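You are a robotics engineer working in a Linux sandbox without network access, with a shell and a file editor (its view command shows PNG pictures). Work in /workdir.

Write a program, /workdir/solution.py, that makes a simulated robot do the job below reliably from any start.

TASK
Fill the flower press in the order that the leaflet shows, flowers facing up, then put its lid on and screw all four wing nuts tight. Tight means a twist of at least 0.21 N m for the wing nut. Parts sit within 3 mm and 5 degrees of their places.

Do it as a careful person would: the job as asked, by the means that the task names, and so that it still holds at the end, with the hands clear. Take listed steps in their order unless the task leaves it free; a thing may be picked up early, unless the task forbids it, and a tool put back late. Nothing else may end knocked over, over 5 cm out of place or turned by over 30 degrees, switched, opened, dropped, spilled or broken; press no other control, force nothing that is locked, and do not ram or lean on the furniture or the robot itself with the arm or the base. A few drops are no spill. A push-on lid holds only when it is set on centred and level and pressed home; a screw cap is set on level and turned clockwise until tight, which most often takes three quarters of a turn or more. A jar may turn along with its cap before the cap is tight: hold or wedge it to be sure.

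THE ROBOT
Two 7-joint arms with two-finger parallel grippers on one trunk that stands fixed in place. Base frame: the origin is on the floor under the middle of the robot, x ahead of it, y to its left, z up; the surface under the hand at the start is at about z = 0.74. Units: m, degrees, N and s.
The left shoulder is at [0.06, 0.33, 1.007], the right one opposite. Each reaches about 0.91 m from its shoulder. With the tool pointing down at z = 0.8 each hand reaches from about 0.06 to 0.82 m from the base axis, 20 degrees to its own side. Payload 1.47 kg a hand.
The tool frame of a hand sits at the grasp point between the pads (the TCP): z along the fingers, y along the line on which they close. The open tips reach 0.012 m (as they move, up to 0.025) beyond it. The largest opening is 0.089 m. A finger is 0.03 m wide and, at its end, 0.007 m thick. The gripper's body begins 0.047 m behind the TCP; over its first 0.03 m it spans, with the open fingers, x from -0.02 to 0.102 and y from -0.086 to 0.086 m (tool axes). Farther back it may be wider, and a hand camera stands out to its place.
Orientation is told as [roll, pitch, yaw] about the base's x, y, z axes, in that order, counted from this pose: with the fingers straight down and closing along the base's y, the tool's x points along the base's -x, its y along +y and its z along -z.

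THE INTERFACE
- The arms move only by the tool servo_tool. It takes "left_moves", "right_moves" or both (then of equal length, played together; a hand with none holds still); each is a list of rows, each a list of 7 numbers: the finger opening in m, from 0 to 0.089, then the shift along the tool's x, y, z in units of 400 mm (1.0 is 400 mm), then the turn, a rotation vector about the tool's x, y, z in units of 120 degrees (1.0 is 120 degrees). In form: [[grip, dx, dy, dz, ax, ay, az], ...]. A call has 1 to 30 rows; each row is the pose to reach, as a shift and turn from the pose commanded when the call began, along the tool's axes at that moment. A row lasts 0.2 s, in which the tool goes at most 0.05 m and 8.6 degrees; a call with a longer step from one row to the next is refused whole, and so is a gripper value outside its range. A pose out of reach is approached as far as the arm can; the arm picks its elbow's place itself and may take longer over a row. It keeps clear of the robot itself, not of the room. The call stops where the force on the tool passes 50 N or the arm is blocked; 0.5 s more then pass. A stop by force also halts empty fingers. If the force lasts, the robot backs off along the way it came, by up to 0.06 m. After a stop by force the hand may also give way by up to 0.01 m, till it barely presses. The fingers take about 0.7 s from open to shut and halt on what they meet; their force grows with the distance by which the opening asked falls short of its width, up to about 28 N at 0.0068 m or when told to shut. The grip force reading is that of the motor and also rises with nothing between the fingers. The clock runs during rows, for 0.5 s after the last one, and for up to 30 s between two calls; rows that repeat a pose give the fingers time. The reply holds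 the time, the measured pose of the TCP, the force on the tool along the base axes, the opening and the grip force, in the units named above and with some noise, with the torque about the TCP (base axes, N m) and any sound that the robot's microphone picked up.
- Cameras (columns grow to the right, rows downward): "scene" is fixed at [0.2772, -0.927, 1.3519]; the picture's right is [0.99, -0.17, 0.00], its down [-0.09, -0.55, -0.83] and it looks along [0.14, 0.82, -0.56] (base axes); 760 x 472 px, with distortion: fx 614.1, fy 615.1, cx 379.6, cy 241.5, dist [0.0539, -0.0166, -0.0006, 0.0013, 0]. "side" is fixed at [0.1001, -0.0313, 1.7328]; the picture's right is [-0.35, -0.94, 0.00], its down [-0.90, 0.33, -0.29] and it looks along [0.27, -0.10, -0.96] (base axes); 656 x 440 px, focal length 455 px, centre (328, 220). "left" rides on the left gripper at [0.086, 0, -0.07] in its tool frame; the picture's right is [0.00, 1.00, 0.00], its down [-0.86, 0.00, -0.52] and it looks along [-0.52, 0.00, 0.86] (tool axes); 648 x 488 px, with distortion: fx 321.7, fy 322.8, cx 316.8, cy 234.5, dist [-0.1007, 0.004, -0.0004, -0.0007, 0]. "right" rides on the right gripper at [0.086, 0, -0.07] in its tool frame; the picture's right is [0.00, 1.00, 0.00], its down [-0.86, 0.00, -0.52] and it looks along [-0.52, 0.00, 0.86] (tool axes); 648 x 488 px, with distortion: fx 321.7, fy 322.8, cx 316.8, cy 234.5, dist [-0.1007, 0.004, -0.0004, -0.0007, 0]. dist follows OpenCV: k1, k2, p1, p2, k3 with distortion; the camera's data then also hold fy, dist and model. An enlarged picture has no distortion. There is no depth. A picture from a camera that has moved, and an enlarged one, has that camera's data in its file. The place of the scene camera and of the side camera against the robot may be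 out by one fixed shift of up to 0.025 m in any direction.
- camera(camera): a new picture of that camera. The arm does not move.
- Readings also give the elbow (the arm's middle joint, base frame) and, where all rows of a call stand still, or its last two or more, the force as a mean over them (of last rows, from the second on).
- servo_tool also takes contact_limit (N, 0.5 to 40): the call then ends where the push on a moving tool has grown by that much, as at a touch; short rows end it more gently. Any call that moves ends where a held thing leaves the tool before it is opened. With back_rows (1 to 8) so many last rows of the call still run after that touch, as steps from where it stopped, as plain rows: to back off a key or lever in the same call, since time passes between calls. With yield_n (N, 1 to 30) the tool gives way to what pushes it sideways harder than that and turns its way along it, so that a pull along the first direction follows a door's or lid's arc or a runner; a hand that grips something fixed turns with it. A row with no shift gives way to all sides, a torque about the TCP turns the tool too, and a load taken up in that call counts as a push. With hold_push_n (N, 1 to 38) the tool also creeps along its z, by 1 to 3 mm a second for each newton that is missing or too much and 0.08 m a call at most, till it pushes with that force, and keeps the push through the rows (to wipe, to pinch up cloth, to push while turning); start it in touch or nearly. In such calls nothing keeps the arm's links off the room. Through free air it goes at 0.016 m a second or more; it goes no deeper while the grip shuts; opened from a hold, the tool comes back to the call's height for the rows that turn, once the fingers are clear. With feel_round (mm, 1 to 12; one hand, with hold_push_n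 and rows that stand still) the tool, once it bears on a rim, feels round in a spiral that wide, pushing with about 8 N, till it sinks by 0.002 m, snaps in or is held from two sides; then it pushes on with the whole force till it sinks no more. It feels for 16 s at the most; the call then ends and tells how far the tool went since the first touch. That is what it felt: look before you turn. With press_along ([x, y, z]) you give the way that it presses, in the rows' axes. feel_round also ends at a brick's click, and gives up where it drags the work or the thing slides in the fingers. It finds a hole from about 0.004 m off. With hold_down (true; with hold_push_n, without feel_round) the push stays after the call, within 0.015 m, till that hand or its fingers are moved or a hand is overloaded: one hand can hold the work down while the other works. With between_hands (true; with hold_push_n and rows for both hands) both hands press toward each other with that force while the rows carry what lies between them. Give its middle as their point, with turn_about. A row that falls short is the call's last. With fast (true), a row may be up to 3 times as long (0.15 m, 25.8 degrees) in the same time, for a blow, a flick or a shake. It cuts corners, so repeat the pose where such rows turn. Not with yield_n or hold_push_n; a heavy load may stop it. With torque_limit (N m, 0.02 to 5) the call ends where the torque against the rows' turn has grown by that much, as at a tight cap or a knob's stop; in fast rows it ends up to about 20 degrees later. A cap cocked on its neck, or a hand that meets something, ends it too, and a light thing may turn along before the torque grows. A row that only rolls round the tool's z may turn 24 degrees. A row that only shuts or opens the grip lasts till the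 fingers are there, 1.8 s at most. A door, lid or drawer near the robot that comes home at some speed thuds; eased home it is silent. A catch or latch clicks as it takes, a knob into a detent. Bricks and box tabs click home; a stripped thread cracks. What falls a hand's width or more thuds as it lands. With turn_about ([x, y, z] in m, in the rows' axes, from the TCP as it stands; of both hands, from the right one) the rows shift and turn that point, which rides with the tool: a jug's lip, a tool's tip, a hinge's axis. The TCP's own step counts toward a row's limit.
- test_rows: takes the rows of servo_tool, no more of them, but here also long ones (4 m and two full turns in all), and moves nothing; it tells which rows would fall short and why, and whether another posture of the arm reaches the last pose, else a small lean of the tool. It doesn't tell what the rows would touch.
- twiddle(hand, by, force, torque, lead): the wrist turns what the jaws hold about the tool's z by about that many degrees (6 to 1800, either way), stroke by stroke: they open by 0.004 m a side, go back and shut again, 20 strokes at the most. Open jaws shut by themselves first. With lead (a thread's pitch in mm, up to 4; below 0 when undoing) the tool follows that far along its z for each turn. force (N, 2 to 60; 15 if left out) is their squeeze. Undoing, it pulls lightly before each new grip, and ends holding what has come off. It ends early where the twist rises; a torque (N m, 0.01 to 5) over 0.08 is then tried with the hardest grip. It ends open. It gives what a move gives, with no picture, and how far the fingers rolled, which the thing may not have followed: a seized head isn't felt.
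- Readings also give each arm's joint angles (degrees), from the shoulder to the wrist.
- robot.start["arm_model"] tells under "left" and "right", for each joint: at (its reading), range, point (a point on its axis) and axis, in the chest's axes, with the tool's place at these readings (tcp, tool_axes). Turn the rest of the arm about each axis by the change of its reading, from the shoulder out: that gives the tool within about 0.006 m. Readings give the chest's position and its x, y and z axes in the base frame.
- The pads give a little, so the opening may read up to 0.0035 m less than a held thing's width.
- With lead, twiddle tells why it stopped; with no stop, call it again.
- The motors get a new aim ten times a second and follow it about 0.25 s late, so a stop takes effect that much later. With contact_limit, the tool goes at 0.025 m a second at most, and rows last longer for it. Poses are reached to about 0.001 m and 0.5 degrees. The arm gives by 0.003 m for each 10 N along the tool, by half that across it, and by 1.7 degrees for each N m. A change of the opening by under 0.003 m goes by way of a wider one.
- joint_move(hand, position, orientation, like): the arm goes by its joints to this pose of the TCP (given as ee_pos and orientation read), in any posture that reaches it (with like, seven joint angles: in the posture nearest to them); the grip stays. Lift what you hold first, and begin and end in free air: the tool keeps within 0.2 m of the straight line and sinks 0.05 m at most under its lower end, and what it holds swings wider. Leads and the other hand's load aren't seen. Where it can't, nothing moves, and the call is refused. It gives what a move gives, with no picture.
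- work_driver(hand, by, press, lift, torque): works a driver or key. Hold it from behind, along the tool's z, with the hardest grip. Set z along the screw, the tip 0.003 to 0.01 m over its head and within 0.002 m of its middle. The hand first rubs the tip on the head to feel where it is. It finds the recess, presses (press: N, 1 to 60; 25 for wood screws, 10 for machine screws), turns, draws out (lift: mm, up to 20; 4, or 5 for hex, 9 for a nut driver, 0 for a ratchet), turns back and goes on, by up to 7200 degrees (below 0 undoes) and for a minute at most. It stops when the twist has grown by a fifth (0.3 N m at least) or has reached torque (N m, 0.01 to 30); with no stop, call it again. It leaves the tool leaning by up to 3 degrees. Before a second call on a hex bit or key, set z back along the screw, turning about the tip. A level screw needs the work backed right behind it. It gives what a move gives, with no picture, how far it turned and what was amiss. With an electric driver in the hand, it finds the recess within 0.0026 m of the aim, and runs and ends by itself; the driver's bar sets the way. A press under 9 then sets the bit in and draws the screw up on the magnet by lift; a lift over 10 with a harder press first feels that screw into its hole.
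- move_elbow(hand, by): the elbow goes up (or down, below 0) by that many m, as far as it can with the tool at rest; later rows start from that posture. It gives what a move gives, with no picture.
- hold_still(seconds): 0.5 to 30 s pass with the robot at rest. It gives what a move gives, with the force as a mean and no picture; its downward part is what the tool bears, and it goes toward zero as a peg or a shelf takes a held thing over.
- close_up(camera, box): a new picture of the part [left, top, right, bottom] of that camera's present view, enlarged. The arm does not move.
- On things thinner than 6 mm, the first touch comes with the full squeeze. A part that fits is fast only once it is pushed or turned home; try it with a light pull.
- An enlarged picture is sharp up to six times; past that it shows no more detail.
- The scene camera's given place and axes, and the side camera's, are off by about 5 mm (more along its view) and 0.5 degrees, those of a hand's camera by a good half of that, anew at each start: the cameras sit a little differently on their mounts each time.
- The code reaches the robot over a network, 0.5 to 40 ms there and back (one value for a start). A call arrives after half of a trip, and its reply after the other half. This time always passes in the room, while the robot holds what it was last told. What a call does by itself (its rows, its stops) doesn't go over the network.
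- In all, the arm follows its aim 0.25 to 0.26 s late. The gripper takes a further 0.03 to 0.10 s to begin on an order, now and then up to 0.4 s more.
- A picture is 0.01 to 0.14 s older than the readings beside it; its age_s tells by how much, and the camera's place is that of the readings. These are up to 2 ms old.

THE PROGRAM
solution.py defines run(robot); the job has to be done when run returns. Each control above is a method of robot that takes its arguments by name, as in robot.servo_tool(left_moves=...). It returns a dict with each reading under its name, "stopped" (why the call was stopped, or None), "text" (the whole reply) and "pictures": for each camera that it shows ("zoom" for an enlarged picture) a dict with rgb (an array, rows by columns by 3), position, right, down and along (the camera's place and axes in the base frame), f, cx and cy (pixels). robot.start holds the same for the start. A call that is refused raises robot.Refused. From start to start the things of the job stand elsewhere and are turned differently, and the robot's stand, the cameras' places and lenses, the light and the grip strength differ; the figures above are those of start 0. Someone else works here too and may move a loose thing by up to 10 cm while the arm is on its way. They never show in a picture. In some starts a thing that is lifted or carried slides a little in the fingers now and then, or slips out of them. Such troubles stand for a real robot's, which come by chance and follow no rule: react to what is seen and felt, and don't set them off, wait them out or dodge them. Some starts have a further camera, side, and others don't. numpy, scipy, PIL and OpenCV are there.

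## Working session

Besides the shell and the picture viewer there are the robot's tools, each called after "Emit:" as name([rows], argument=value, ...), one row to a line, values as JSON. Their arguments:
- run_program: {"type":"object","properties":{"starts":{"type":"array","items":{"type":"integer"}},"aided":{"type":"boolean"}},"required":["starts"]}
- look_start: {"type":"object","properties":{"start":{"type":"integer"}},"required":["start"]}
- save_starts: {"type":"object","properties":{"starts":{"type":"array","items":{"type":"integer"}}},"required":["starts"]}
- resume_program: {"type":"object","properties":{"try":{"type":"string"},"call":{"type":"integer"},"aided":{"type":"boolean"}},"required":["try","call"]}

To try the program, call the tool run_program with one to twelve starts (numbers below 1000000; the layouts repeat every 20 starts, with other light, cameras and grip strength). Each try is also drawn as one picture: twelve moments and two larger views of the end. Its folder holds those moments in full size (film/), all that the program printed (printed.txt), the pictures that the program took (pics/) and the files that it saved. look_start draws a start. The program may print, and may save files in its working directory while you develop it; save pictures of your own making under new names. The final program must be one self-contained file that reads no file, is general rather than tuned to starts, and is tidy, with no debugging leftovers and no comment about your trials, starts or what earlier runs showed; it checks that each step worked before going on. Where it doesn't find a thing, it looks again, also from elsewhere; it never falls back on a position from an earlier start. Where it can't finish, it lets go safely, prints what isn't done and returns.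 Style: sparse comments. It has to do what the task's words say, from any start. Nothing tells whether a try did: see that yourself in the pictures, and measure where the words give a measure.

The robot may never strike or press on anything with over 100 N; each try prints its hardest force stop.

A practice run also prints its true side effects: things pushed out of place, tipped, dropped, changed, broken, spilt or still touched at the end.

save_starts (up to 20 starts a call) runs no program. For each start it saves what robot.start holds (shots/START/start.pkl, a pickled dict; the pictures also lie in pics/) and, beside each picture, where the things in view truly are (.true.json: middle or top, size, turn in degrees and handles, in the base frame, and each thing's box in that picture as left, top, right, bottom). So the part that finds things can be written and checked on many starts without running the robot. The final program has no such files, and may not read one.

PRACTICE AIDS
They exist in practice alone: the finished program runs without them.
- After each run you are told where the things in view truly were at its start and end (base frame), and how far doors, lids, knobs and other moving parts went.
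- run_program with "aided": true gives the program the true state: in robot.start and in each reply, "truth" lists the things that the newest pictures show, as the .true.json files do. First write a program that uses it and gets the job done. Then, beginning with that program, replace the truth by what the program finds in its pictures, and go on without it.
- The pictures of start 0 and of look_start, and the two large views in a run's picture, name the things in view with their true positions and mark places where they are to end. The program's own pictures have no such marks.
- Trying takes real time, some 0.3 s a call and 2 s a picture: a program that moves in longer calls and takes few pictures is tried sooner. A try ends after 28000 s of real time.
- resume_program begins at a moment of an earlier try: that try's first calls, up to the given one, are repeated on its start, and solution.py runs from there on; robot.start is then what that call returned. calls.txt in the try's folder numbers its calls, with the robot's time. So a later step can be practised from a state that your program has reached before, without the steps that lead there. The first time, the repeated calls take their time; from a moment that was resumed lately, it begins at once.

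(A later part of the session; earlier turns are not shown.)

```bash
cd /workdir && sed -n 1,520p src/c_job.py
```

```text
@functools.cache
def hand_points(opening):
    """Points on the outside of a gripper, in its tool frame."""
    w = opening / 2
    profile = [(w, TIP), (w + FINGER, TIP), (w + 0.0135, 0.0145), (w + 0.018, -0.01), (0.053 + 0.75 * w, -0.039),
               (0.052, -0.06)]
    points = [(x, side * y, z) for a, b in zip(profile, profile[1:]) for y, z in np.linspace(a, b, 5)
              for x in np.linspace(-0.015, 0.015, 7) for side in (1, -1)]
    boxes = [((-0.02, -0.052, -0.06), (0.02, 0.052, -0.039)), ((-0.042, -0.052, -0.14), (0.042, 0.052, -0.06)),
             ((-0.063, -0.035, -0.13), (0, 0.035, -0.09)), ((0, -0.03, -0.11), (0.112, 0.03, -0.07)),
             ((-0.05, -0.055, -WRIST), (0.05, 0.055, -0.14))]
    for box in boxes:
        points += itertools.product(*(np.linspace(a, b, int((b - a) / 0.012) + 2) for a, b in zip(*box)))
    return np.array(points)


class Relief:
    """How high things stand round the press, on a grid of 1 mm in the frame of its base."""

    def __init__(self):
        x, y = np.mgrid[-350:401, -650:651] / 1000
        self.height = np.maximum(x - 0.16, 0) * 1.38 - PLATE - BOARD
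        self.height[(abs(x + 0.01) < 0.151) & (abs(y) < 0.401)] = -PLATE

    @staticmethod
    def cells(points):
        return tuple(np.clip(np.round(points[:, :2] * 1000) + (350, 650), 0, (750, 1300)).astype(int).T)

    def add(self, points):
        np.maximum.at(self.height, self.cells(points), points[:, 2])

    def block(self, top, half_x, half_y):
        self.add(top @ np.mgrid[-half_x:half_x:0.0006, -half_y:half_y:0.0006, :1].reshape(3, -1).T)

    def strew(self, points, height):
        """Add what is seen at these points, where nothing is known to stand."""
        seen = np.zeros(self.height.shape, bool)
        seen[self.cells(points)] = True
        seen = ndimage.maximum_filter(seen & (ndimage.maximum_filter(self.height, 9) <= -PLATE), 5)
        self.height[seen] = height

    def under(self, points):
        return self.height[self.cells(points)]


def pinched(tool, thing, axis):
    """The pose of a thing in the hand, once the fingers have centred it and turned this axis of it to theirs."""
    held = tool.inverse() @ thing
    across = held.R @ axis
    return Pose(held.p * (1, 0, 1), swing(across, np.sign(across[1]) * Y) @ held.R)


def pinched_nut(tool, nut):
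    return pinched(tool, nut, Y if tilt(nut) < 45 else X)


def away_from(spots, point):
    return [spot for spot in spots if np.hypot(*(spot - point)[:2]) > 0.03]


def edge_grip(side, slant, along=0.0):
    """A tool pose on the left or right edge of a sheet, in the sheet's frame."""
    R = rot(Z, -side * slant) @ np.array([X, side * Z, -side * Y]).T
    return Pose(vec(along, side * (SHEET_HALF - 0.012), 0) - TIP * R[:, 2], R)


def scoop(edge, depth, slant, dip, roll, gap):
    """A tool pose whose lower pad is this far below an edge (x outward) and reaches this far past it."""
    R = rot(Z, slant) @ rot(Y, -dip) @ np.array([-roll * Y, roll * Z, -X]).T
    contact = vec(0.015 * abs(np.sin(np.radians(slant))), 0, 0)
    return edge @ Pose(contact - R @ vec(0, -roll * gap, TIP - depth), R)


def leaning(tool, toward, degrees):
    """A tool pose tipped about its finger tips, so that the wrist moves this way."""
    R = rot(np.cross(Z, toward), degrees) @ tool.R
    return Pose(tool @ (TIP * Z) - TIP * R[:, 2], R)


def rolling(start, degrees, opening, rate):
    """Steps that turn a hand clockwise, following the thread."""
    return [(start.slid(0, 0, turn, PITCH * max(turn, 0) / 360), opening)
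            for turn in np.linspace(0, degrees, int(np.ceil(abs(degrees) / rate)) + 1)[1:]]


class Job:
    def __init__(self, robot):
        self.robot = robot
        self.arms = self.right, self.left = Arm(robot, "right"), Arm(robot, "left")
        self.driver = None
        self.stack, self.fetcher, self.patterns = 0.0, {}, {}
        self.kind, self.thickness, self.sheet_out = None, 0.0, False
        self.spots, self.tried = [], []
        self.survey_offsets = itertools.cycle((0.02, 0.1, -0.04))
        self.wings, self.turned, self.twists = {}, dict.fromkeys(CORNERS, 0.0), dict.fromkeys(CORNERS, 0.0)
        # These are kept in the frame of the press's base.
        self.holders, self.standing, self.lid, self.clutter, self.relief = [], [], None, np.zeros((0, 3)), None

    @property
    def base(self):
        return self.driver.base

    def other(self, arm):
        return self.left if arm is self.right else self.right

    def nearest(self, point):
        return min(self.arms, key=lambda arm: np.linalg.norm(point - arm.shoulder))

    def use(self, arm):
        self.other(arm).park()
        return arm

    def let_go(self):
        """Set down what the hands hold, and lift them clear."""
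        self.wings = {}
        for arm in self.arms:
            with contextlib.suppress(self.robot.Refused):
                holding = arm.opening == 0 and arm.width > 0.001
                if holding:
                    arm.touch(0.3, 3, 0.005)
                if holding or arm.aim.p[2] < 0.88:
                    arm.grip(min(arm.width + 0.015, OPEN))
                    arm.attempt(arm.aim.slid(0, 0, z=-0.025), step=0.006, contact_limit=6)
                    arm.attempt(arm.aim + max(0.92 - arm.aim.p[2], 0.05) * Z, step=0.02)

    def retry(self, step, *arguments, tries=3):
        for left in reversed(range(tries)):
            try:
                return step(*arguments)
            except (Trouble, self.robot.Refused):
                if not left:
                    raise
                self.let_go()

    def find_press(self):
        for arm in self.arms:
            arm.wake()
        for arm, x, y in (self.right, 0.33, -0.15), (self.right, 0.45, -0.05), (self.left, 0.38, 0.15):
            view = self.use(arm).look(vec(x + 0.17, y, TABLE), vec(x, y, 1.19), roll=30)
            score, base = find_base(view, Pose((0.52, -0.05, TABLE + BOARD + PLATE)), (0.25, 0.4, 45))
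            if score > 0.3:
                self.driver = self.nearest(base.p)
                self.driver.base = base
                return
        raise Trouble("the press was not found")

    def gauge(self, arm):
        """Calibrate a hand's camera on the base of the press, whose height is found by touch."""
        self.use(arm)
        centre, s = self.base.p, arm.side
        eyes = (-0.17, 0.03 * s, 0.27), (-0.02, 0.12 * s, 0.29), (0, 0, 0.26), (-0.03, -0.08 * s, 0.34)
        views = [arm.look(centre, centre + eye, 0.1, roll) for eye, roll in zip(eyes, (30, 110, 190, 260))]
        base = calibrate(views, self.base, 5)[1]
        above = Pose(base @ vec(-0.03, 0.03 * s, TIP + 0.008), down(180))
        if arm.reaches(above + 0.05 * Z):
            arm.travel(above, 0.9, opening=0)
            if not arm.touch(0.018):
                raise Trouble("the base of the press was not felt")
            base.p[2] = arm.pose.p[2] - TIP
            arm.move(arm.aim + 0.1 * Z)
        else:
            base.p[2] = centre[2]
        arm.correction, arm.base = calibrate(views, base, 0.2)
        arm.balance = colour_balance(views, arm.base)

    def read_order(self):
        arm, centre = self.use(self.right), self.base.p
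        for eye in (-0.08, 0, 0.36), (-0.05, -0.08, 0.32), (-0.14, 0.06, 0.4):
            order = read_leaflet(arm.look(centre + (0.29, 0, 0.12), centre + eye, roll=30), arm.base)
            if order:
                return [kind for flower in order for kind in ("card", flower)]
        raise Trouble("the leaflet could not be read")

    def overhead(self, arm):
        """A picture of the press from straight above, by which its place is brought up to date."""
        view = self.use(arm).look(arm.base.p, arm.base.p + 0.27 * Z, 0.11)
        for guess in arm.base, find_base(view, arm.base, (0.05, 0.05, 10))[1]:
            base, agreed = locate(view, guess, BOLT_TIPS, 0.008, 2.5, 0.0005)
            shift = arm.base.inverse() @ base
            if agreed > min(0.45 + 40 * np.linalg.norm(shift.p), 0.65):
                for each in self.arms:
                    each.base = each.base @ shift
                break
        return view

    def map_out(self):
        """Note how high things stand; wood or brass that is not accounted for counts as a nut."""
        self.relief = relief = Relief()
        relief.block(Pose(self.stack * Z), 0.0685, 0.0685)
        for corner in CORNERS:
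            bolt = vec(*np.multiply(corner, BOLT_AT), BOLT_HEIGHT + 0.002)
            relief.block(Pose(bolt * (1.12, 1.12, 0)), 0.0165, 0.0165)
            relief.block(Pose(bolt), 0.005, 0.005)
            if corner in self.wings:
                relief.block(Pose(bolt + 0.012 * Z, rot(Z, self.wings[corner] - self.base.yaw)), 0.017, 0.009)
        for spot in self.holders:
            relief.block(Pose(spot + 0.004 * Z), 0.011, 0.025)
        for spot in self.standing:
            relief.block(Pose(spot + 0.113 * Z), 0.007, 0.063)
        if self.lid:
            relief.block(self.lid + 0.001 * Z, 0.0685, 0.0685)
            relief.block(self.lid + 0.017 * Z, 0.011, 0.057)
        relief.strew(self.clutter, 0.008)

    def clears(self, arm, tool, opening):
        points = arm.base.inverse() @ tool @ hand_points(opening)
        return (points[:, 2] > self.relief.under(points)).all()

    def fits(self, arm, tool, opening):
        """Whether the hand reaches this pose from above without touching anything."""
        return self.clears(arm, tool, opening) and arm.reaches(tool) and arm.reaches(tool + 0.05 * Z)

    def untried(self, tool):
        return not any(np.allclose(tool.R, other.R, atol=0.1) and np.allclose(tool.p, other.p, atol=0.005)
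                       for other in self.tried)

    def find_plates(self, first, shape, edge, wanted):
        """Plates that lie anywhere round the press, as (arm, pose of the plate's top, close views of it)."""
        for arm, y in (first, 0.25), (first, 0), (self.other(first), 0.25):
            area = self.use(arm).base.slid(0, y * arm.side, z=-PLATE)
            views = [arm.look(area.p, area @ vec(*eye)) for eye in ((-0.02, 0, 0.42), (-0.14, 0, 0.41))]
            for agreed, rough in hunt(views, shape, edge, area, (0.2, 0.18), 50000):
                if agreed > 0.5 and wanted(arm.base.inverse() @ rough, {kind_of(view, rough) for view in views}):
                    eyes = (0, 0, 0.3), (-0.15, 0.08 * arm.side, 0.26), (-0.08, -0.15 * arm.side, 0.26)
                    near = [arm.look(rough.p, rough.p + eye, radius) for eye, radius in zip(eyes, (0.16, 0.11, 0.11))]
                    agreed, plate = hunt(near, shape, edge, Pose((*rough.p[:2], area.p[2])), 0.02, 10000, rough)[0]
                    if agreed > 0.7 and wanted(arm.base.inverse() @ plate, {kind_of(view, plate) for view in near}):
                        yield arm, plate, near

    # The sheets

    def see_sheets(self, arm, kinds, count):
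        """The poses of the sheets of these kinds that stand on this arm's side."""
        area, sheets = self.use(arm).base.slid(0, 0.26 * arm.side, z=-PLATE), []
        for eye in (-0.22, 0, 0.37), (-0.17, 0.06 * arm.side, 0.37), (-0.26, -0.04 * arm.side, 0.35):
            view = arm.look(area @ vec(-0.04, 0, 0.06), area @ vec(*eye), 0.19, roll=45)
            seen = find_sheets(view, area, (0.16, 0.15, 0))
            for kind, sheet in seen:
                self.fetcher[kind], spot = arm, (arm.base.inverse() @ sheet.p) * (1, 1, 0)
                self.patterns.setdefault(kind, print_of(view, sheet))
                self.holders, self.standing = (away_from(spots, spot) + [spot] for spots in (self.holders, self.standing))
            sheets = max(sheets, [sheet for kind, sheet in seen if kind in kinds], key=len)
            if len(sheets) >= count:
                break
        return sheets

    def take_stock(self, order):
        self.lid = self.find_lid()
        for arm in self.arms:
            self.see_sheets(arm, order, 3)
        for kind in set(order) - set(self.fetcher):
            raise Trouble(f"no {kind} is seen in a holder")

    def tilted_place(self, arm):
        """The line on which a sheet's far edge is set down, and the sheet's pose as it gets there."""
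        hinge = arm.base.slid(0, -arm.side * (SHEET_HALF - 0.002), z=self.stack)
        return hinge, hinge @ Pose(R=rot(X, 25 * arm.side)) @ Pose((0, arm.side * SHEET_HALF, self.thickness / 2))

    def sheet_grip(self, arm, sheet):
        """A tool pose at the outer edge of a standing sheet, such that the press is in reach too."""
        place = self.tilted_place(arm)[1]
        ways = [(22, 0), (26, 0), (26, -0.01), (30, -0.01), (30, -0.02), (34, -0.02)]
        if arm.base.p[1] * arm.side <= 0:
            ways = [(8, 0), (14, 0), (14, -0.01)] + ways
        return sheet @ min((edge_grip(arm.side, *way) for way in ways),
                           key=lambda grip: max(REACH, arm.stretch(sheet @ grip), arm.stretch(place @ grip)))

    def pluck_sheet(self, arm, sheet):
        """Pinch a standing sheet and lift it; its pose in the hand."""
        grasp = self.sheet_grip(arm, sheet)
        arm.fly(arm.within_reach(Pose(grasp.p * (1, 1, 0) + HIGH * Z, grasp.R)), (-35, 20, 10, 115, 50, 100, -142))
        arm.move(Pose(grasp.p * (1, 1, 0) + (sheet.p[2] + 0.085) * Z, grasp.R), opening=0.026)
        arm.move(grasp, step=0.005, rest=1, contact_limit=6)
        self.sheet_out = True
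        arm.grip(0)
        arm.check_grip(0.0005, 0.005)
        held = pinched(arm.pose, sheet, Z)
        self.standing = away_from(self.standing, arm.base.inverse() @ sheet.p)
        arm.move(arm.aim + 0.065 * Z, step=0.01)
        return held

    def scoops(self, top):
        """Ways to get a finger under a loose sheet, as (merit, arm, its pose in the hand, edge, two tool poses)."""
        places = [(turn, along) for turn in range(0, 360, 90) for along in (0, 0.02, -0.02)]
        places += [(turn, 0) for turn in range(45, 360, 90)]
        for (turn, along), slant, roll, arm in itertools.product(places, (0, 15, -15, 30, -30), (1, -1), self.arms):
            local = Pose(R=rot(Z, turn)).slid((SHEET_HALF + FLAT) / 2 ** 0.5 if turn % 90 else SHEET_HALF, along)
            edge = (arm.base @ top @ local).slid(0, 0, z=-self.thickness)
            for depth, dip in itertools.product((0.012, 0.008, 0.005, 0.0035), (0, 12, 22, 30, 37, 44)):
                tool = scoop(edge, depth, slant, dip, roll, 0.012 if dip else 0.009)
                outside = tool + (depth + 0.006) * edge.R[:, 0]
                if all(self.fits(arm, pose + -0.0005 * Z, 0.024) for pose in (tool, outside)):
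                    if self.untried(tool):
                        held = scoop(local, depth, slant, 0, roll, 0).inverse()
                        yield depth / (1 + abs(slant) / 30), arm, held, edge, outside, tool
                    break

    def scoop_sheet(self, top, turns):
        """Pinch a loose sheet by a raised edge and lift it; the arm, and the sheet's pose in the hand."""
        self.map_out()
        ways = list(self.scoops(top))
        if not ways:
            self.draw_to_edge(top)
            raise Trouble("a loose sheet has no edge that a finger gets under")
        _, arm, held, edge, outside, tool = max(
            ways, key=lambda way: way[0] * (1.6 if self.layable(*way[1:3], turns) else 1))
        self.tried.append(tool)
        self.use(arm).park()
        arm.travel(outside + 0.03 * Z, 0.98, opening=0.024)
        arm.move(outside + 0.003 * Z, step=0.005, contact_limit=4)
        arm.settle(outside, 0.0008, 3, step=0.003)
        arm.attempt(tool, step=0.002, rest=1, contact_limit=4)
        arm.grip(0)
        arm.check_grip(0.0005, 0.019)
        # The sheet swings up about its far edge until it lies flat between the pads.
        span, normal = 2 * SHEET_HALF * edge.R[:, 0], edge.R[:, 2]
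        arm.move(arm.aim + (swing(normal, tool.R @ held.R[:, 2]) @ span - span), step=0.006)
        arm.move(arm.within_reach(arm.aim + (HIGH - arm.aim.p[2]) * Z), step=0.03)
        arm.check_grip(0.0005, 0.005)
        return arm, held

    def drag(self, start, goal):
        """Move a lying sheet with two finger tips on its margins; the poses are in the base's frame."""
        self.map_out()
        for arm, turn in itertools.product((self.driver, self.other(self.driver)), (0, 180, 90, 270)):
            first, last = (arm.base @ Pose(pose.p + TIP * Z, down(pose.yaw + turn)) for pose in (start, goal))
            if all(self.fits(arm, pose + 0.015 * Z, 0.07) for pose in (first, last)):
                self.use(arm).travel(first + 0.035 * Z, 0.93, opening=0.07)
                arm.touch(0.05, 2, 0.003)
                shift = (last.p - first.p) * (1, 1, 0)
                arm.press(3, [(Pose(arm.aim.p + k * shift, rot(Z, k * wrap(goal.yaw - start.yaw)) @ arm.aim.R), 0.07)
                              for k in np.linspace(-0.1, 1.05, 30).clip(0, 1)])
                arm.move(arm.aim + 0.1 * Z)
                return

    def draw_to_edge(self, top):
        """Drag a sheet to where it juts out over the board's edge."""
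        def cost(goal):
            swept = np.concatenate([SHEET[:, 0] @ goal.R.T + p for p in np.linspace(top.p, goal.p, 12)])
            return np.linalg.norm(goal.p - top.p) + 5 * np.mean(self.relief.under(swept) > -PLATE)

        x, y, _ = top.p
        spots = (0.115, y), (-0.135, y), (x, 0.375 * np.sign(y)), (0, 0.375 * np.sign(y)), (0.08, 0.375 * np.sign(y))
        goals = [Pose((*spot, self.thickness - PLATE), rot(Z, top.yaw - wrap(top.yaw, 90))) for spot in spots]
        for goal in sorted(goals, key=cost):
            if self.untried(goal) and any(self.scoops(goal)):
                self.tried.append(goal)
                self.drag(top, goal)
                return

    def hover(self, arm):
        return self.tilted_place(arm)[1] + vec(0, 0.007 * arm.side, 0.057 - self.stack / 2)

    def carry_sheet(self, arm, held):
        """Take a sheet to above the press, and tip it face up on the first part of the way."""
        start, hover = (arm.aim @ held).p, self.hover(arm)
        ways = [Pose(start + (hover.p - start) * (0.2, share, 1) + 0.015 * X, hover.R) for share in (0.35, 0.5, 0.7)]
        ways = [tool for tool in (way @ held.inverse() for way in ways) if arm.stretch(tool) < REACH]
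        arm.move(*ways[:1], step=0.01, contact_limit=4)
        arm.move(hover @ held.inverse())

    def upright(self, view, sheet):
        """The pose of a sheet, turned so that its flower points as it did in the holder."""
        fits = [(print_of(view, sheet @ turn) * self.patterns[self.kind]).sum() for turn in TURNS]
        return sheet if self.kind == "card" else sheet @ TURNS[np.argmax(np.add(fits, (0.1, 0, 0, 0)))]

    def see_in_hand(self, arm, held):
        watcher = self.other(arm)
        frame = watcher.base @ arm.base.inverse() @ arm.pose
        face = (frame @ held).slid(0, 0, z=self.thickness / 2)
        for eye in (-0.05, -0.14 * arm.side, 0.25), (-0.12, -0.1 * arm.side, 0.24), (0.03, -0.15 * arm.side, 0.24):
            view = watcher.look(face.p, face.p + eye, 0.12, roll=60)
            for spread in (0.02, 0.014, 14), (0.056, 0.04, 45):
                seen, agreed = locate(view, scan(view, face, SHEET, spread, 0.002, any_edge)[0][1], SHEET, 0.003, 3)
                if agreed > 0.65:
                    return frame.inverse() @ self.upright(view, seen).slid(0, 0, z=-self.thickness / 2)
        raise Trouble("the sheet is not seen in the hand")

    def layable(self, arm, held, turns):
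        """The first of these turns of a held sheet in which this arm can lay it, as its pose in the hand."""
        for turn in turns:
            grip = (held @ turn).inverse()
            along, across, _ = grip @ (TIP * Z)
            tool = self.tilted_place(arm)[1] @ grip
            if (abs(along) < 0.026 and 0.036 < arm.side * across < 0.0545 and grip.R[0, 0] > 0.75
                    and arm.stretch(tool) < REACH + 0.01 and self.clears(arm, tool, self.thickness)):
                return held @ turn
        return None

    def meeting(self, giver, held):
        """Where a held sheet is offered, face up, and the grip by which the other hand takes it."""
        taker, hold = self.other(giver), held.inverse()
        slants = sorted((0, 14, 22, 28), key=lambda slant: not self.layable(
            taker, edge_grip(taker.side, slant).inverse(), TURNS[:1]))
        for turn in (0, 90, -90, 180):
            grip = Pose(R=rot(Z, turn * taker.side)) @ edge_grip(taker.side, slants[0])
            sheet = Pose((0.45, 0, 0.97), rot(Z, 90 - heading(giver.side * (grip.R - hold.R)[:, 2])))
            if np.linalg.norm(grip.p - hold.p) > 0.095 and (sheet @ hold).R[0, 2] > -0.5:
                return sheet, grip
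        raise Trouble("a sheet cannot be handed over")

    def hand_over(self, giver, held):
        """Pass a sheet to the other hand, which takes it by the middle of an edge; its pose in that hand."""
        taker = self.other(giver)
        taker.park()
        offer = self.meeting(giver, held)[0] @ held.inverse()
        giver.fly(offer + 0.08 * Z, (-10, 0, 10, 100, 80, 90, 0))
        giver.move(offer, rest=1)
        held = self.see_in_hand(giver, held)
        sheet, grip = self.meeting(giver, held)
        giver.move(sheet @ held.inverse(), rest=1)
        sheet = taker.base @ giver.base.inverse() @ giver.pose @ held
        taker.move((sheet @ grip).slid(0, 0, z=-0.07) + 0.13 * Z, (sheet @ grip).slid(0, 0, z=-0.04), opening=0.026)
        taker.move(sheet @ grip, step=0.005, rest=1, contact_limit=6)
        taker.grip(0)
        taker.check_grip(0.0005, 0.005)
        giver.grip(0.026)
        giver.move(giver.aim.slid(0, 0, z=-0.06), step=0.015)
        giver.park()
        return pinched(taker.pose, sheet, Z)

    def put_in(self, arm, held, turns):
        """Lay a held sheet in the press, passing it from hand to hand until the grip allows that; the arm that did."""
        self.clutter = self.clutter[:0]
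        self.map_out()
        for rounds in range(9):
            ready = self.layable(arm, held, turns if rounds < 5 else turns + TURNS)
            if not ready:
                arm, held = self.other(arm), self.hand_over(arm, held)
                continue
            hover = self.hover(arm) @ ready.inverse()
            arm.travel(hover, arm.aim.p[2])
            held = self.see_in_hand(arm, ready)
            if self.layable(arm, held, TURNS[:1]) and self.lay_sheet(arm, held):
                return arm
        raise Trouble("a sheet does not go into the press")

    def lay_sheet(self, arm, held):
        """Set the sheet's far edge down between the bolts, then lower the near edge on one finger."""
        s = arm.side
        hinge, tilted = self.tilted_place(arm)
        clear = s * 0.007 * Y
        tool = tilted @ held.inverse()
        arm.move(tool + clear + 0.04 * Z)
        if not arm.attempt(tool + clear + 0.005 * Z, step=0.005, contact_limit=4):
            arm.check_grip(0.0005, 0.005)
            return False
        arm.move(tool + 0.003 * Z, step=0.003)
        arm.move(tool, step=0.002)
        self.lower_edge(arm, hinge)
        arm.move(arm.aim + s * 0.01 * Y, step=0.002)
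        arm.move(arm.aim + vec(0, s * 0.01, 0.03), step=0.015)
        arm.move(arm.aim + 0.12 * Z)
        return True

    def lower_edge(self, arm, hinge):
        s, start = arm.side, arm.aim.R
        pointing = hinge.R @ rot(X, 50 * s) @ (-s * Y)
        turn = turn_of(start.T @ np.array([hinge.R[:, 0], np.cross(pointing, hinge.R[:, 0]), pointing]).T)
        last = np.degrees(max(0.0097 - self.stack, 0.0037) / (2 * SHEET_HALF))
        lower, steps = -np.sign(start[2, 1]), []
        along, reach, _ = rot(X, -25 * s) @ (hinge.inverse() @ (arm.aim @ (TIP * Z)))
        overlap = 2 * SHEET_HALF - s * reach
        for k in np.linspace(0, 1, 13)[1:]:
            R = start @ rot(turn, min(1, 1.5 * k) * np.linalg.norm(turn))
            edge = hinge @ (rot(X, s * (25 + (last - 25) * k)) @ vec(along, 2 * s * SHEET_HALF, 0))
            opening = self.thickness + (0.018 - self.thickness) * min(1, 2 * k)
            tip = edge + unit(R[:, 2] * (0, 1, 1)) * (overlap + (0.003 - overlap) * k)
            steps.append((Pose(tip - R @ vec(0, lower * opening / 2, TIP), R), opening))
        arm.play(steps)

    def see_top(self, arm):
        """Check that the sheet lies on top of the stack, and put it straight if need be."""
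        place = Pose((self.stack + self.thickness) * Z)
        for _ in range(3):
            view = self.overhead(arm)
            sheet, agreed = locate(view, arm.base @ place, SHEET, 0.006, 10, 0.0005)
            if agreed < 0.72 or kind_of(view, sheet) != self.kind:
                raise Trouble(f"the {self.kind} does not lie face up in the press")
            off = arm.base.inverse() @ sheet
            if np.hypot(*off.p[:2]) < 0.003 and abs(off.yaw) < 4:
                return
            self.drag(off, place)
        raise Trouble(f"the {self.kind} lies off its place")

    def retrieve_sheet(self, turns):
        """Pick up a sheet that has got loose; the arm and its pose in the hand, or None if none lies about."""
        def loose(top, faces):
            astray = tilt(top) > 4 or np.linalg.norm(top.p - (self.stack + self.thickness) * Z) > 0.0045
            return astray and tilt(top) < 80 and (self.kind in faces or faces == {None})

        edge = card_edge if self.kind == "card" else white_edge
        for arm, top, views in self.find_plates(self.fetcher[self.kind], SHEET, edge, loose):
            ground = Pose((*top.p[:2], arm.base.p[2] - 0.003))
            self.clutter = arm.base.inverse() @ clutter_round(views[0], top, ground)
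            face = Pose() if any(kind_of(view, top) for view in views) else OVER
            top = arm.base.inverse() @ self.upright(views[0], top)
            arm, held = self.scoop_sheet(top, [face @ turn for turn in turns])
            return arm, held @ face
        return None

    def place_sheet(self, count):
        arm = self.fetcher[self.kind]
        turns = TURNS + [OVER @ turn for turn in TURNS] if self.kind == "card" else TURNS[:1]
        standing = self.see_sheets(arm, [self.kind], count)
        if len(standing) >= (count if self.sheet_out else 1):
            taken = arm, self.pluck_sheet(arm, max(standing, key=lambda sheet: sheet.p[0]))
            self.carry_sheet(*taken)
        else:
            taken = self.retrieve_sheet(turns)
        self.see_top(self.other(self.put_in(*taken, turns)) if taken else arm)

    def add_sheet(self, kind, count):
        """Lay a sheet of this kind, of which so many are left."""
        self.kind, self.thickness = kind, CARD if kind == "card" else BLOTTER
        self.sheet_out, self.tried = False, []
        self.retry(self.place_sheet, count, tries=10)
        self.stack += self.thickness
```

```bash
cd /workdir && sed -n 521,900p src/c_job.py
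```

```text
    # The lid

    def find_lid(self):
        def loose(top, faces):
            return np.linalg.norm(top.p) > 0.012 and "wood" in faces

        for arm, top, views in self.find_plates(self.left, RIM, brown_edge, loose):
            return arm.base.inverse() @ along_bar(views, top)
        raise Trouble("the lid was not found")

    def lid_plan(self, lid):
        """An arm, and a pose of its hand on the lid that reaches both the lid and the press."""
        for lean, arm, flip in itertools.product((0, 8, -8, 15, -15, 22, -22), self.arms, (90, -90)):
            grip = leaning(Pose((0, 0, TIP + 0.003 + 0.015 * np.sin(np.radians(abs(lean)))), down(flip)), Y, lean)
            for place in (arm.base.slid(0, 0, turn, self.stack + PLATE) for turn in (0, 180)):
                if arm.reaches((lid + 0.05 * Z) @ grip) and arm.reaches((place + 0.04 * Z) @ grip):
                    return arm, grip, place
        raise Trouble("the lid is out of reach")

    def take_lid(self):
        rough, self.lid = self.lid or self.find_lid(), None
        arm = self.use(self.lid_plan(self.base @ rough)[0])
        lid = arm.base @ rough
        if tilt(rough) < 3 and abs(rough.p[2]) < 0.004:
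            level = Pose((*lid.p[:2], arm.base.p[2]), rot(Z, lid.yaw))
            lid, agreed = locate(arm.look(level.p, level.p + 0.27 * Z, 0.11), level, RIM, 0.012, 8, 0.0015, wood_edge)
            if agreed < 0.5:
                raise Trouble("the lid is no longer where it was")
        arm, grip, place = self.lid_plan(lid)
        self.use(arm).travel((lid + 0.035 * lid.R[:, 2]) @ grip, 0.93, opening=0.045)
        arm.move(lid @ grip, step=0.005, rest=1, contact_limit=6)
        arm.grip(0)
        arm.check_grip(0.013, 0.02)
        held = pinched(arm.pose, lid, X)
        arm.move(arm.aim + 0.03 * Z, step=0.006)
        return arm, held, place

    def lower_lid(self, arm, held, place):
        for doubt, offset in (0.0025, 0), (0, 0), (0, 0.002), (0, -0.002):
            above = (place + 0.035 * Z) @ held.inverse()
            arm.travel(above, above.p[2] + 0.01, rest=2)
            seen, agreed = follow_slide(arm.picture(), arm.pose, held, HELD_LID)
            if agreed > 0.35 and np.linalg.norm(seen.p - held.p) > doubt:
                held = seen
                arm.move((place + 0.035 * Z) @ held.inverse())
            arm.settle(place.slid(0, offset, z=BOLT_HEIGHT - self.stack + 0.003) @ held.inverse())
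            arm.touch(BOLT_HEIGHT - self.stack + 0.006, 5, 0.002)
            if (arm.pose @ held).p[2] > place.p[2] + 0.003:
                arm.press(10, [(arm.aim, 0)] * 15)
            arm.check_grip(0.013, 0.02)
            if (arm.pose @ held).p[2] < place.p[2] + 0.003:
                return
        raise Trouble("the lid does not go over the bolts")

    def lid_is_on(self):
        view, top = self.overhead(self.driver), self.driver.base.slid(0, 0, z=self.stack + PLATE)
        return locate(view, top, RIM, 0.002, 1, 0.0005, wood_edge)[1] > 0.7

    def add_lid(self):
        if not self.lid_is_on():
            arm, held, place = self.take_lid()
            self.lower_lid(arm, held, place)
            arm.grip(0.045)
            arm.move(arm.aim + 0.08 * Z)
            if not self.lid_is_on():
                raise Trouble("the lid does not lie level on the press")
        self.lid = Pose((self.stack + PLATE) * Z)

    # The nuts

    def survey(self, back):
        """Note where nuts may be, the likeliest first, and all else that stands on the board."""
        found, clutter = [], []
        for arm, y in (self.left, 0.28), (self.driver, 0), (self.right, -0.28):
            area = arm.base.slid(-0.025, y)
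            view = self.use(arm).look(area.p, area @ vec(-back, 0, 0.4))
            spots, warm = brass_spots(view, area.slid(0, 0, z=-0.003), (0.172, 0.18))
            warm = arm.base.inverse() @ warm
            clutter.append(warm[(np.abs(warm).max(1) > 0.08) & (warm[:, 0] > -0.185)])
            for score, spot in spots:
                if np.abs(self.base.inverse() @ spot).max() < 0.07:
                    spot = spot + (view.camera.p - spot) * 0.035 / (view.camera.p - spot)[2]
                found.append((score, spot))
        plain, doubtful, self.clutter = [], [], np.concatenate(clutter)
        for _, spot in sorted(found, key=lambda pair: -pair[0]):
            known, local = plain + doubtful + [self.bolt(corner) for corner in self.wings], self.base.inverse() @ spot
            if all(np.linalg.norm((spot - other)[:2]) > 0.018 for other in known):
                on_holder = (np.abs(self.holders - local) < (0.013, 0.028, 1)).all(1).any()
                (doubtful if on_holder or np.abs(local).max() < 0.082 else plain).append(spot)
        self.spots = plain or doubtful[:6]

    def see_nut(self, arm, spot):
        above = self.use(arm).look(spot, spot + 0.26 * Z, 0.04)
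        roomy = unit((arm.shoulder + vec(0.42, -0.08 * arm.side, 0) - spot) * (1, 1, 0))
        sides = [rot(Z, turn) @ roomy for turn in (0, 60, -60)]
        sides.sort(key=lambda side: np.abs(self.base.inverse() @ (spot + 0.035 * side))[:2].max() < PLATE_HALF)
        for side in sides[:2]:
            nut, match = fit_nut([above, arm.look(spot, spot + 0.22 * Z + 0.14 * side, 0.035)], spot)
            if not 0.4 < match < 0.65:
                break
        if match < 0.65:
            raise Trouble("no nut is seen where one was expected")
        if tilt(nut) < 6:
            nut = Pose(nut @ NUT_MIDDLE - NUT_MIDDLE, rot(Z, nut.yaw))
        grounds = arm.base.p[2] + vec(-PLATE - BOARD, -PLATE, self.stack + PLATE)
        gap = min(grounds - (nut @ np.concatenate(NUT))[:, 2].min(), key=abs)
        return nut + gap * (abs(gap) < 0.003) * Z

    def free_spots(self, near):
        grid = np.mgrid[-0.13:0.1:0.02, -0.36:0.37:0.02, -PLATE:0].reshape(3, -1).T
        around = np.array([(x, y, 0) for radius in (0.012, 0.025, 0.04) for x, y in circle(0, 0, radius, 24)])
        spots = [self.base @ spot for spot in grid if self.relief.under(spot + around).max() <= -PLATE]
        return sorted((spot for spot in spots if 0.36 < np.hypot(*(spot - self.driver.shoulder)[:2]) < 0.62),
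                      key=lambda spot: np.linalg.norm(spot - near))

    def driver_grips(self, nut):
        """Grips that bring a nut on: (tool pose, opening, attitude to put it down in, or None if it is ready)."""
        if tilt(nut) < 45:
            for off, flip in itertools.product((0, 10, -10), (0, 180)):
                yield nut @ Pose((0, 0, TIP + 0.0098), down(flip + off)), 0.011, None
            return
        # A lying nut is pinched across its wing tips with the corners of the fingers, and tipped up in the air.
        level = Pose(nut @ WING_TIPS, rot(Z, heading(nut.R[:, 2])))
        wings = level.R[:, 0]
        if -0.3 < wings @ unit((self.driver.shoulder - nut.p) * (1, 1, 0)) < 0.5 and (nut.p + 0.22 * wings)[0] > 0.32:
            R = rot(Y, 55) @ DOWN
            attitude = rot(level.R[:, 1], -min(86, tilt(nut) - 10)) @ nut.R
            yield level @ Pose(-R @ vec(-0.013, 0, TIP - 0.002), R), 0.038, attitude

    def moving_grips(self, arm, nut):
        """Grips that only serve to take a nut to a better place."""
        if tilt(nut) > 45:
            level = Pose(nut @ WING_TIPS, rot(Z, heading(nut.R[:, 2])))
            for lean, shift, flip in itertools.product((0, 15, 25), (0, 0.01, -0.01), (0, 180)):
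                tool = level @ Pose((shift, 0, TIP - 0.0025), down(flip))
                yield leaning(tool, level.R[:, 0] * np.sign(-shift or 1), lean), 0.038, nut.R
            return
        leans = [(arm.shoulder - nut.p, lean) for lean in (0, 4, 8, 14, 20, 26)]
        leans += [(nut.p - self.base.p, lean) for lean in (10, 20)]
        for (off, shift), (toward, lean), flip in itertools.product(
                itertools.product((0, 10, -10, 30, -30), (0, 0.012, -0.012)), leans, (0, 180)):
            tool = nut @ Pose(R=down(flip + off)) @ Pose((shift, 0, -TIP - 0.0108))
            yield leaning(tool, toward, lean), 0.011 if abs(off) < 20 else 0.023, rot(Z, nut.yaw)

    def place_for(self, arm, held, opening, attitude, near):
        """Where to put a held nut down so that the driving hand can go on with it."""
        shape = np.concatenate([*NUT, held.inverse() @ hand_points(opening)]) @ attitude.T
        for spot, turn in itertools.product(self.free_spots(near), (0, 30, -30, 60, -60, 90, -90, 135, -135, 180)):
            place = Pose(spot - shape[:, 2].min() * Z, rot(Z, turn) @ attitude)
            settled = place if tilt(place) > 60 else Pose(spot, rot(Z, place.yaw))
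            if (self.fits(arm, place @ held.inverse() + 0.001 * Z, opening)
                    and any(self.fits(self.driver, tool + 0.001 * Z, width) for tool, width, _ in self.driver_grips(settled))):
                return place
        return None

    def nut_plan(self, nut, seer):
        """An arm, its pose and opening at the nut, and where it puts the nut down (None: on a bolt)."""
        middle = nut @ NUT_MIDDLE
        self.clutter = self.clutter[np.hypot(*(self.clutter - seer.base.inverse() @ middle).T[:2]) > 0.022]
        self.map_out()
        ways = [(seer, self.driver_grips(nut))] * (seer is self.driver)
        ways += [(arm, self.moving_grips(arm, nut)) for arm in (seer, self.other(seer))]
        for arm, grips in ways:
            for tool, opening, attitude in grips:
                if self.untried(tool) and self.fits(arm, tool + 0.0005 * Z, opening):
                    if attitude is None:
                        return arm, tool, opening, None
                    place = self.place_for(arm, pinched_nut(tool, nut), opening, attitude, middle)
                    if place:
                        return arm, tool, opening, place
        raise Trouble("a nut lies where no hand can take it")

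    def pick_nut(self, arm, tool, opening, nut):
        self.tried.append(tool)
        self.use(arm).travel(tool + 0.02 * Z, 0.9, opening=opening)
        arm.move(tool + 0.003 * Z, step=0.005, contact_limit=6)
        arm.settle(tool, 0.0008, 3, step=0.003)
        if tilt(nut) > 105:
            arm.touch(0.002, 1.5)
        arm.grip(0)
        arm.check_grip(*((0.001, 0.005) if tilt(nut) < 45 else (0.024, 0.033)))
        held = pinched_nut(arm.pose, nut)
        self.tried = []
        arm.move(arm.aim + 0.02 * Z, step=0.008)
        return held

    def put_nut(self, arm, held, place, opening):
        arm.travel(place @ held.inverse() + 0.008 * Z, 0.85)
        arm.touch(0.012, 2)
        arm.grip(opening)
        arm.move(arm.aim + 0.03 * Z, step=0.008)
        self.spots.insert(0, place @ NUT_MIDDLE)

    def take_nut(self):
        """Bring a nut upright into the driving hand, by way of a free spot if need be; its pose in the hand and before."""
        if not self.spots:
            self.survey(next(self.survey_offsets))
        for _ in range(8):
            if not self.spots:
                break
            spot = self.spots.pop(0)
            seer = self.driver if self.driver.reaches(Pose(spot + 0.08 * Z, down(180))) else self.nearest(spot)
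            nut = self.see_nut(seer, spot)
            arm, tool, opening, place = self.nut_plan(nut, seer)
            held = self.pick_nut(arm, tool, opening, nut)
            if place is None:
                return held, nut
            self.put_nut(arm, held, place, opening)
        raise Trouble("no further nut could be taken")

    def bolt(self, corner):
        return self.driver.base @ vec(*np.multiply(corner, BOLT_AT), BOLT_HEIGHT)

    def see_bolts(self):
        """Note from above which bolts bear a nut, and how its wings stand."""
        view = self.overhead(self.driver)
        seen = {corner: nut_on_bolt(view, self.driver.base, corner) for corner in CORNERS}
        self.wings = {corner: yaw for corner, yaw in seen.items() if yaw is not None}

    def start_nut(self, held, bolt):
        """Set the held nut on a bolt and turn it; whether the thread has taken it."""
        arm = self.driver
        R = down(heading(bolt - arm.shoulder) + 180 * arm.side + 135)
        above = Pose(bolt + 0.005 * Z - R @ held.p, R)
        arm.travel(above + 0.008 * Z, 0.85)
        arm.settle(above, 0.0006, step=0.004, contact_limit=6)
        if arm.touch(0.013):
            arm.press(4)
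            first = arm.pose.p[2]
            arm.press(4, rolling(arm.aim, 260, 0, 14), torque_limit=0.15)
            if first - arm.pose.p[2] > 0.0004:
                return True
        # A nut that has caught the thread makes a light pull feel the weight of the press.
        low = arm.aim
        arm.move(low + 0.004 * Z, step=0.001)
        arm.wait(1.5)
        caught = arm.force[2] < -1.3
        if caught:
            arm.move(low, step=0.001)
        return caught

    def seat_nut(self, corner):
        self.see_bolts()
        if corner not in self.wings:
            held, origin = self.take_nut()
            if self.start_nut(held, self.bolt(corner)):
                self.leave()
            else:
                self.put_nut(self.driver, held, origin, 0.011)
            self.see_bolts()
        if corner not in self.wings:
            raise Trouble("a nut does not take the thread")

    def nut_grip(self, corner):
        height = TIP + 0.009 - PITCH * self.turned[corner] / 360
        return Pose(self.bolt(corner) + height * Z, down(self.wings[corner]))

    def visit(self, corner):
        """Bring the open fingers down beside the wings of a nut on its bolt."""
        arm = self.use(self.driver)
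        if corner not in self.wings:
            self.see_bolts()
        if corner not in self.wings:
            raise Trouble("a nut is no longer seen on its bolt")
        grip = min((self.nut_grip(corner).slid(0, 0, turn) for turn in (0, 180)),
                   key=lambda grip: abs(arm.twist(grip) - arm.twist(arm.aim, arm.last_joint)) + 360 * (not arm.reaches(grip)))
        arm.travel(grip + 0.008 * Z, grip.p[2] + 0.035, opening=0.03)
        arm.move(grip, step=0.004, contact_limit=6)

    def leave(self):
        self.driver.grip(0.03)
        self.driver.move(self.driver.aim + 0.035 * Z)

    def stroke(self, corner, degrees, opening, torque, rate):
        """Turn a nut by this much at most, with a new grip if the wrist needs one."""
        arm = self.driver
        grip, wound = Pose(self.nut_grip(corner).p, arm.aim.R), -arm.side * arm.last_joint
        steps = [(grip, arm.opening)]
        if wound > 0 and wound + degrees > 110:
            steps = [(arm.aim, 0.048), (grip, 0.048)] + rolling(grip, -180, 0.048, 22.5)
            grip, wound = steps[-1][0], wound - 180
        steps += [(grip, opening)] * (steps[-1][1] != opening) + rolling(grip, min(degrees, 115 - wound), opening, rate)
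        arm.play(steps + steps[-1:], torque_limit=torque)
        self.turned[corner] += (grip.yaw - arm.pose.yaw + 20) % 360 - 20
        self.wings[corner] = arm.pose.yaw
        arm.check_grip(0.001, 0.012)

    def run_down(self, corner, total):
        """Spin a nut down until it has turned this far in all, or bears; a loose grip does not drag the press."""
        self.visit(corner)
        stops = 0
        while self.turned[corner] < total - 10 and stops < 2:
            self.stroke(corner, min(total - self.turned[corner], 180), SLOT, 0.15, RATE)
            stops = stops + 1 if self.driver.stopped else 0
        self.leave()

    def firm_up(self, corner):
        """Turn a nut on in small steps until it resists twice running; whether it did so at once."""
        self.visit(corner)
        twists = []
        while len(twists) < 6 and not (len(twists) > 1 and min(twists[-2:]) > TORQUE):
            self.stroke(corner, 5 if self.twists[corner] > 0.18 else 12, 0, 0.7, 8)
            self.twists[corner] = 1.0 if self.driver.stopped else self.driver.moment[2]
            twists.append(self.twists[corner])
        self.leave()
        return min(twists) > TORQUE

    def tighten(self):
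        """Tighten crosswise, a little at a time so that the lid stays level, until a round finds all nuts tight."""
        self.see_bolts()
        for total, corner in itertools.product((1640, 1750), CORNERS):
            self.retry(self.run_down, corner, total)
        for _ in range(15):
            if all([self.retry(self.firm_up, corner) for corner in CORNERS]):
                return
        raise Trouble("the nuts do not get tight")

    def do(self):
        self.find_press()
        for arm in self.driver, self.other(self.driver):
            self.retry(self.gauge, arm)
        order = self.read_order()
        self.retry(self.take_stock, order)
        for k, kind in enumerate(order):
            self.add_sheet(kind, order[k:].count(kind))
        self.retry(self.add_lid, tries=6)
        for corner in CORNERS:
            self.retry(self.seat_nut, corner, tries=12)
            self.retry(self.run_down, corner, 1440)
        self.tighten()


def run(robot):
    job = Job(robot)
    try:
        job.do()
    except (Trouble, robot.Refused) as trouble:
        print("Not done:", trouble)
        job.let_go()
    with contextlib.suppress(Trouble, robot.Refused):
        for arm in job.arms:
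            arm.park()
```

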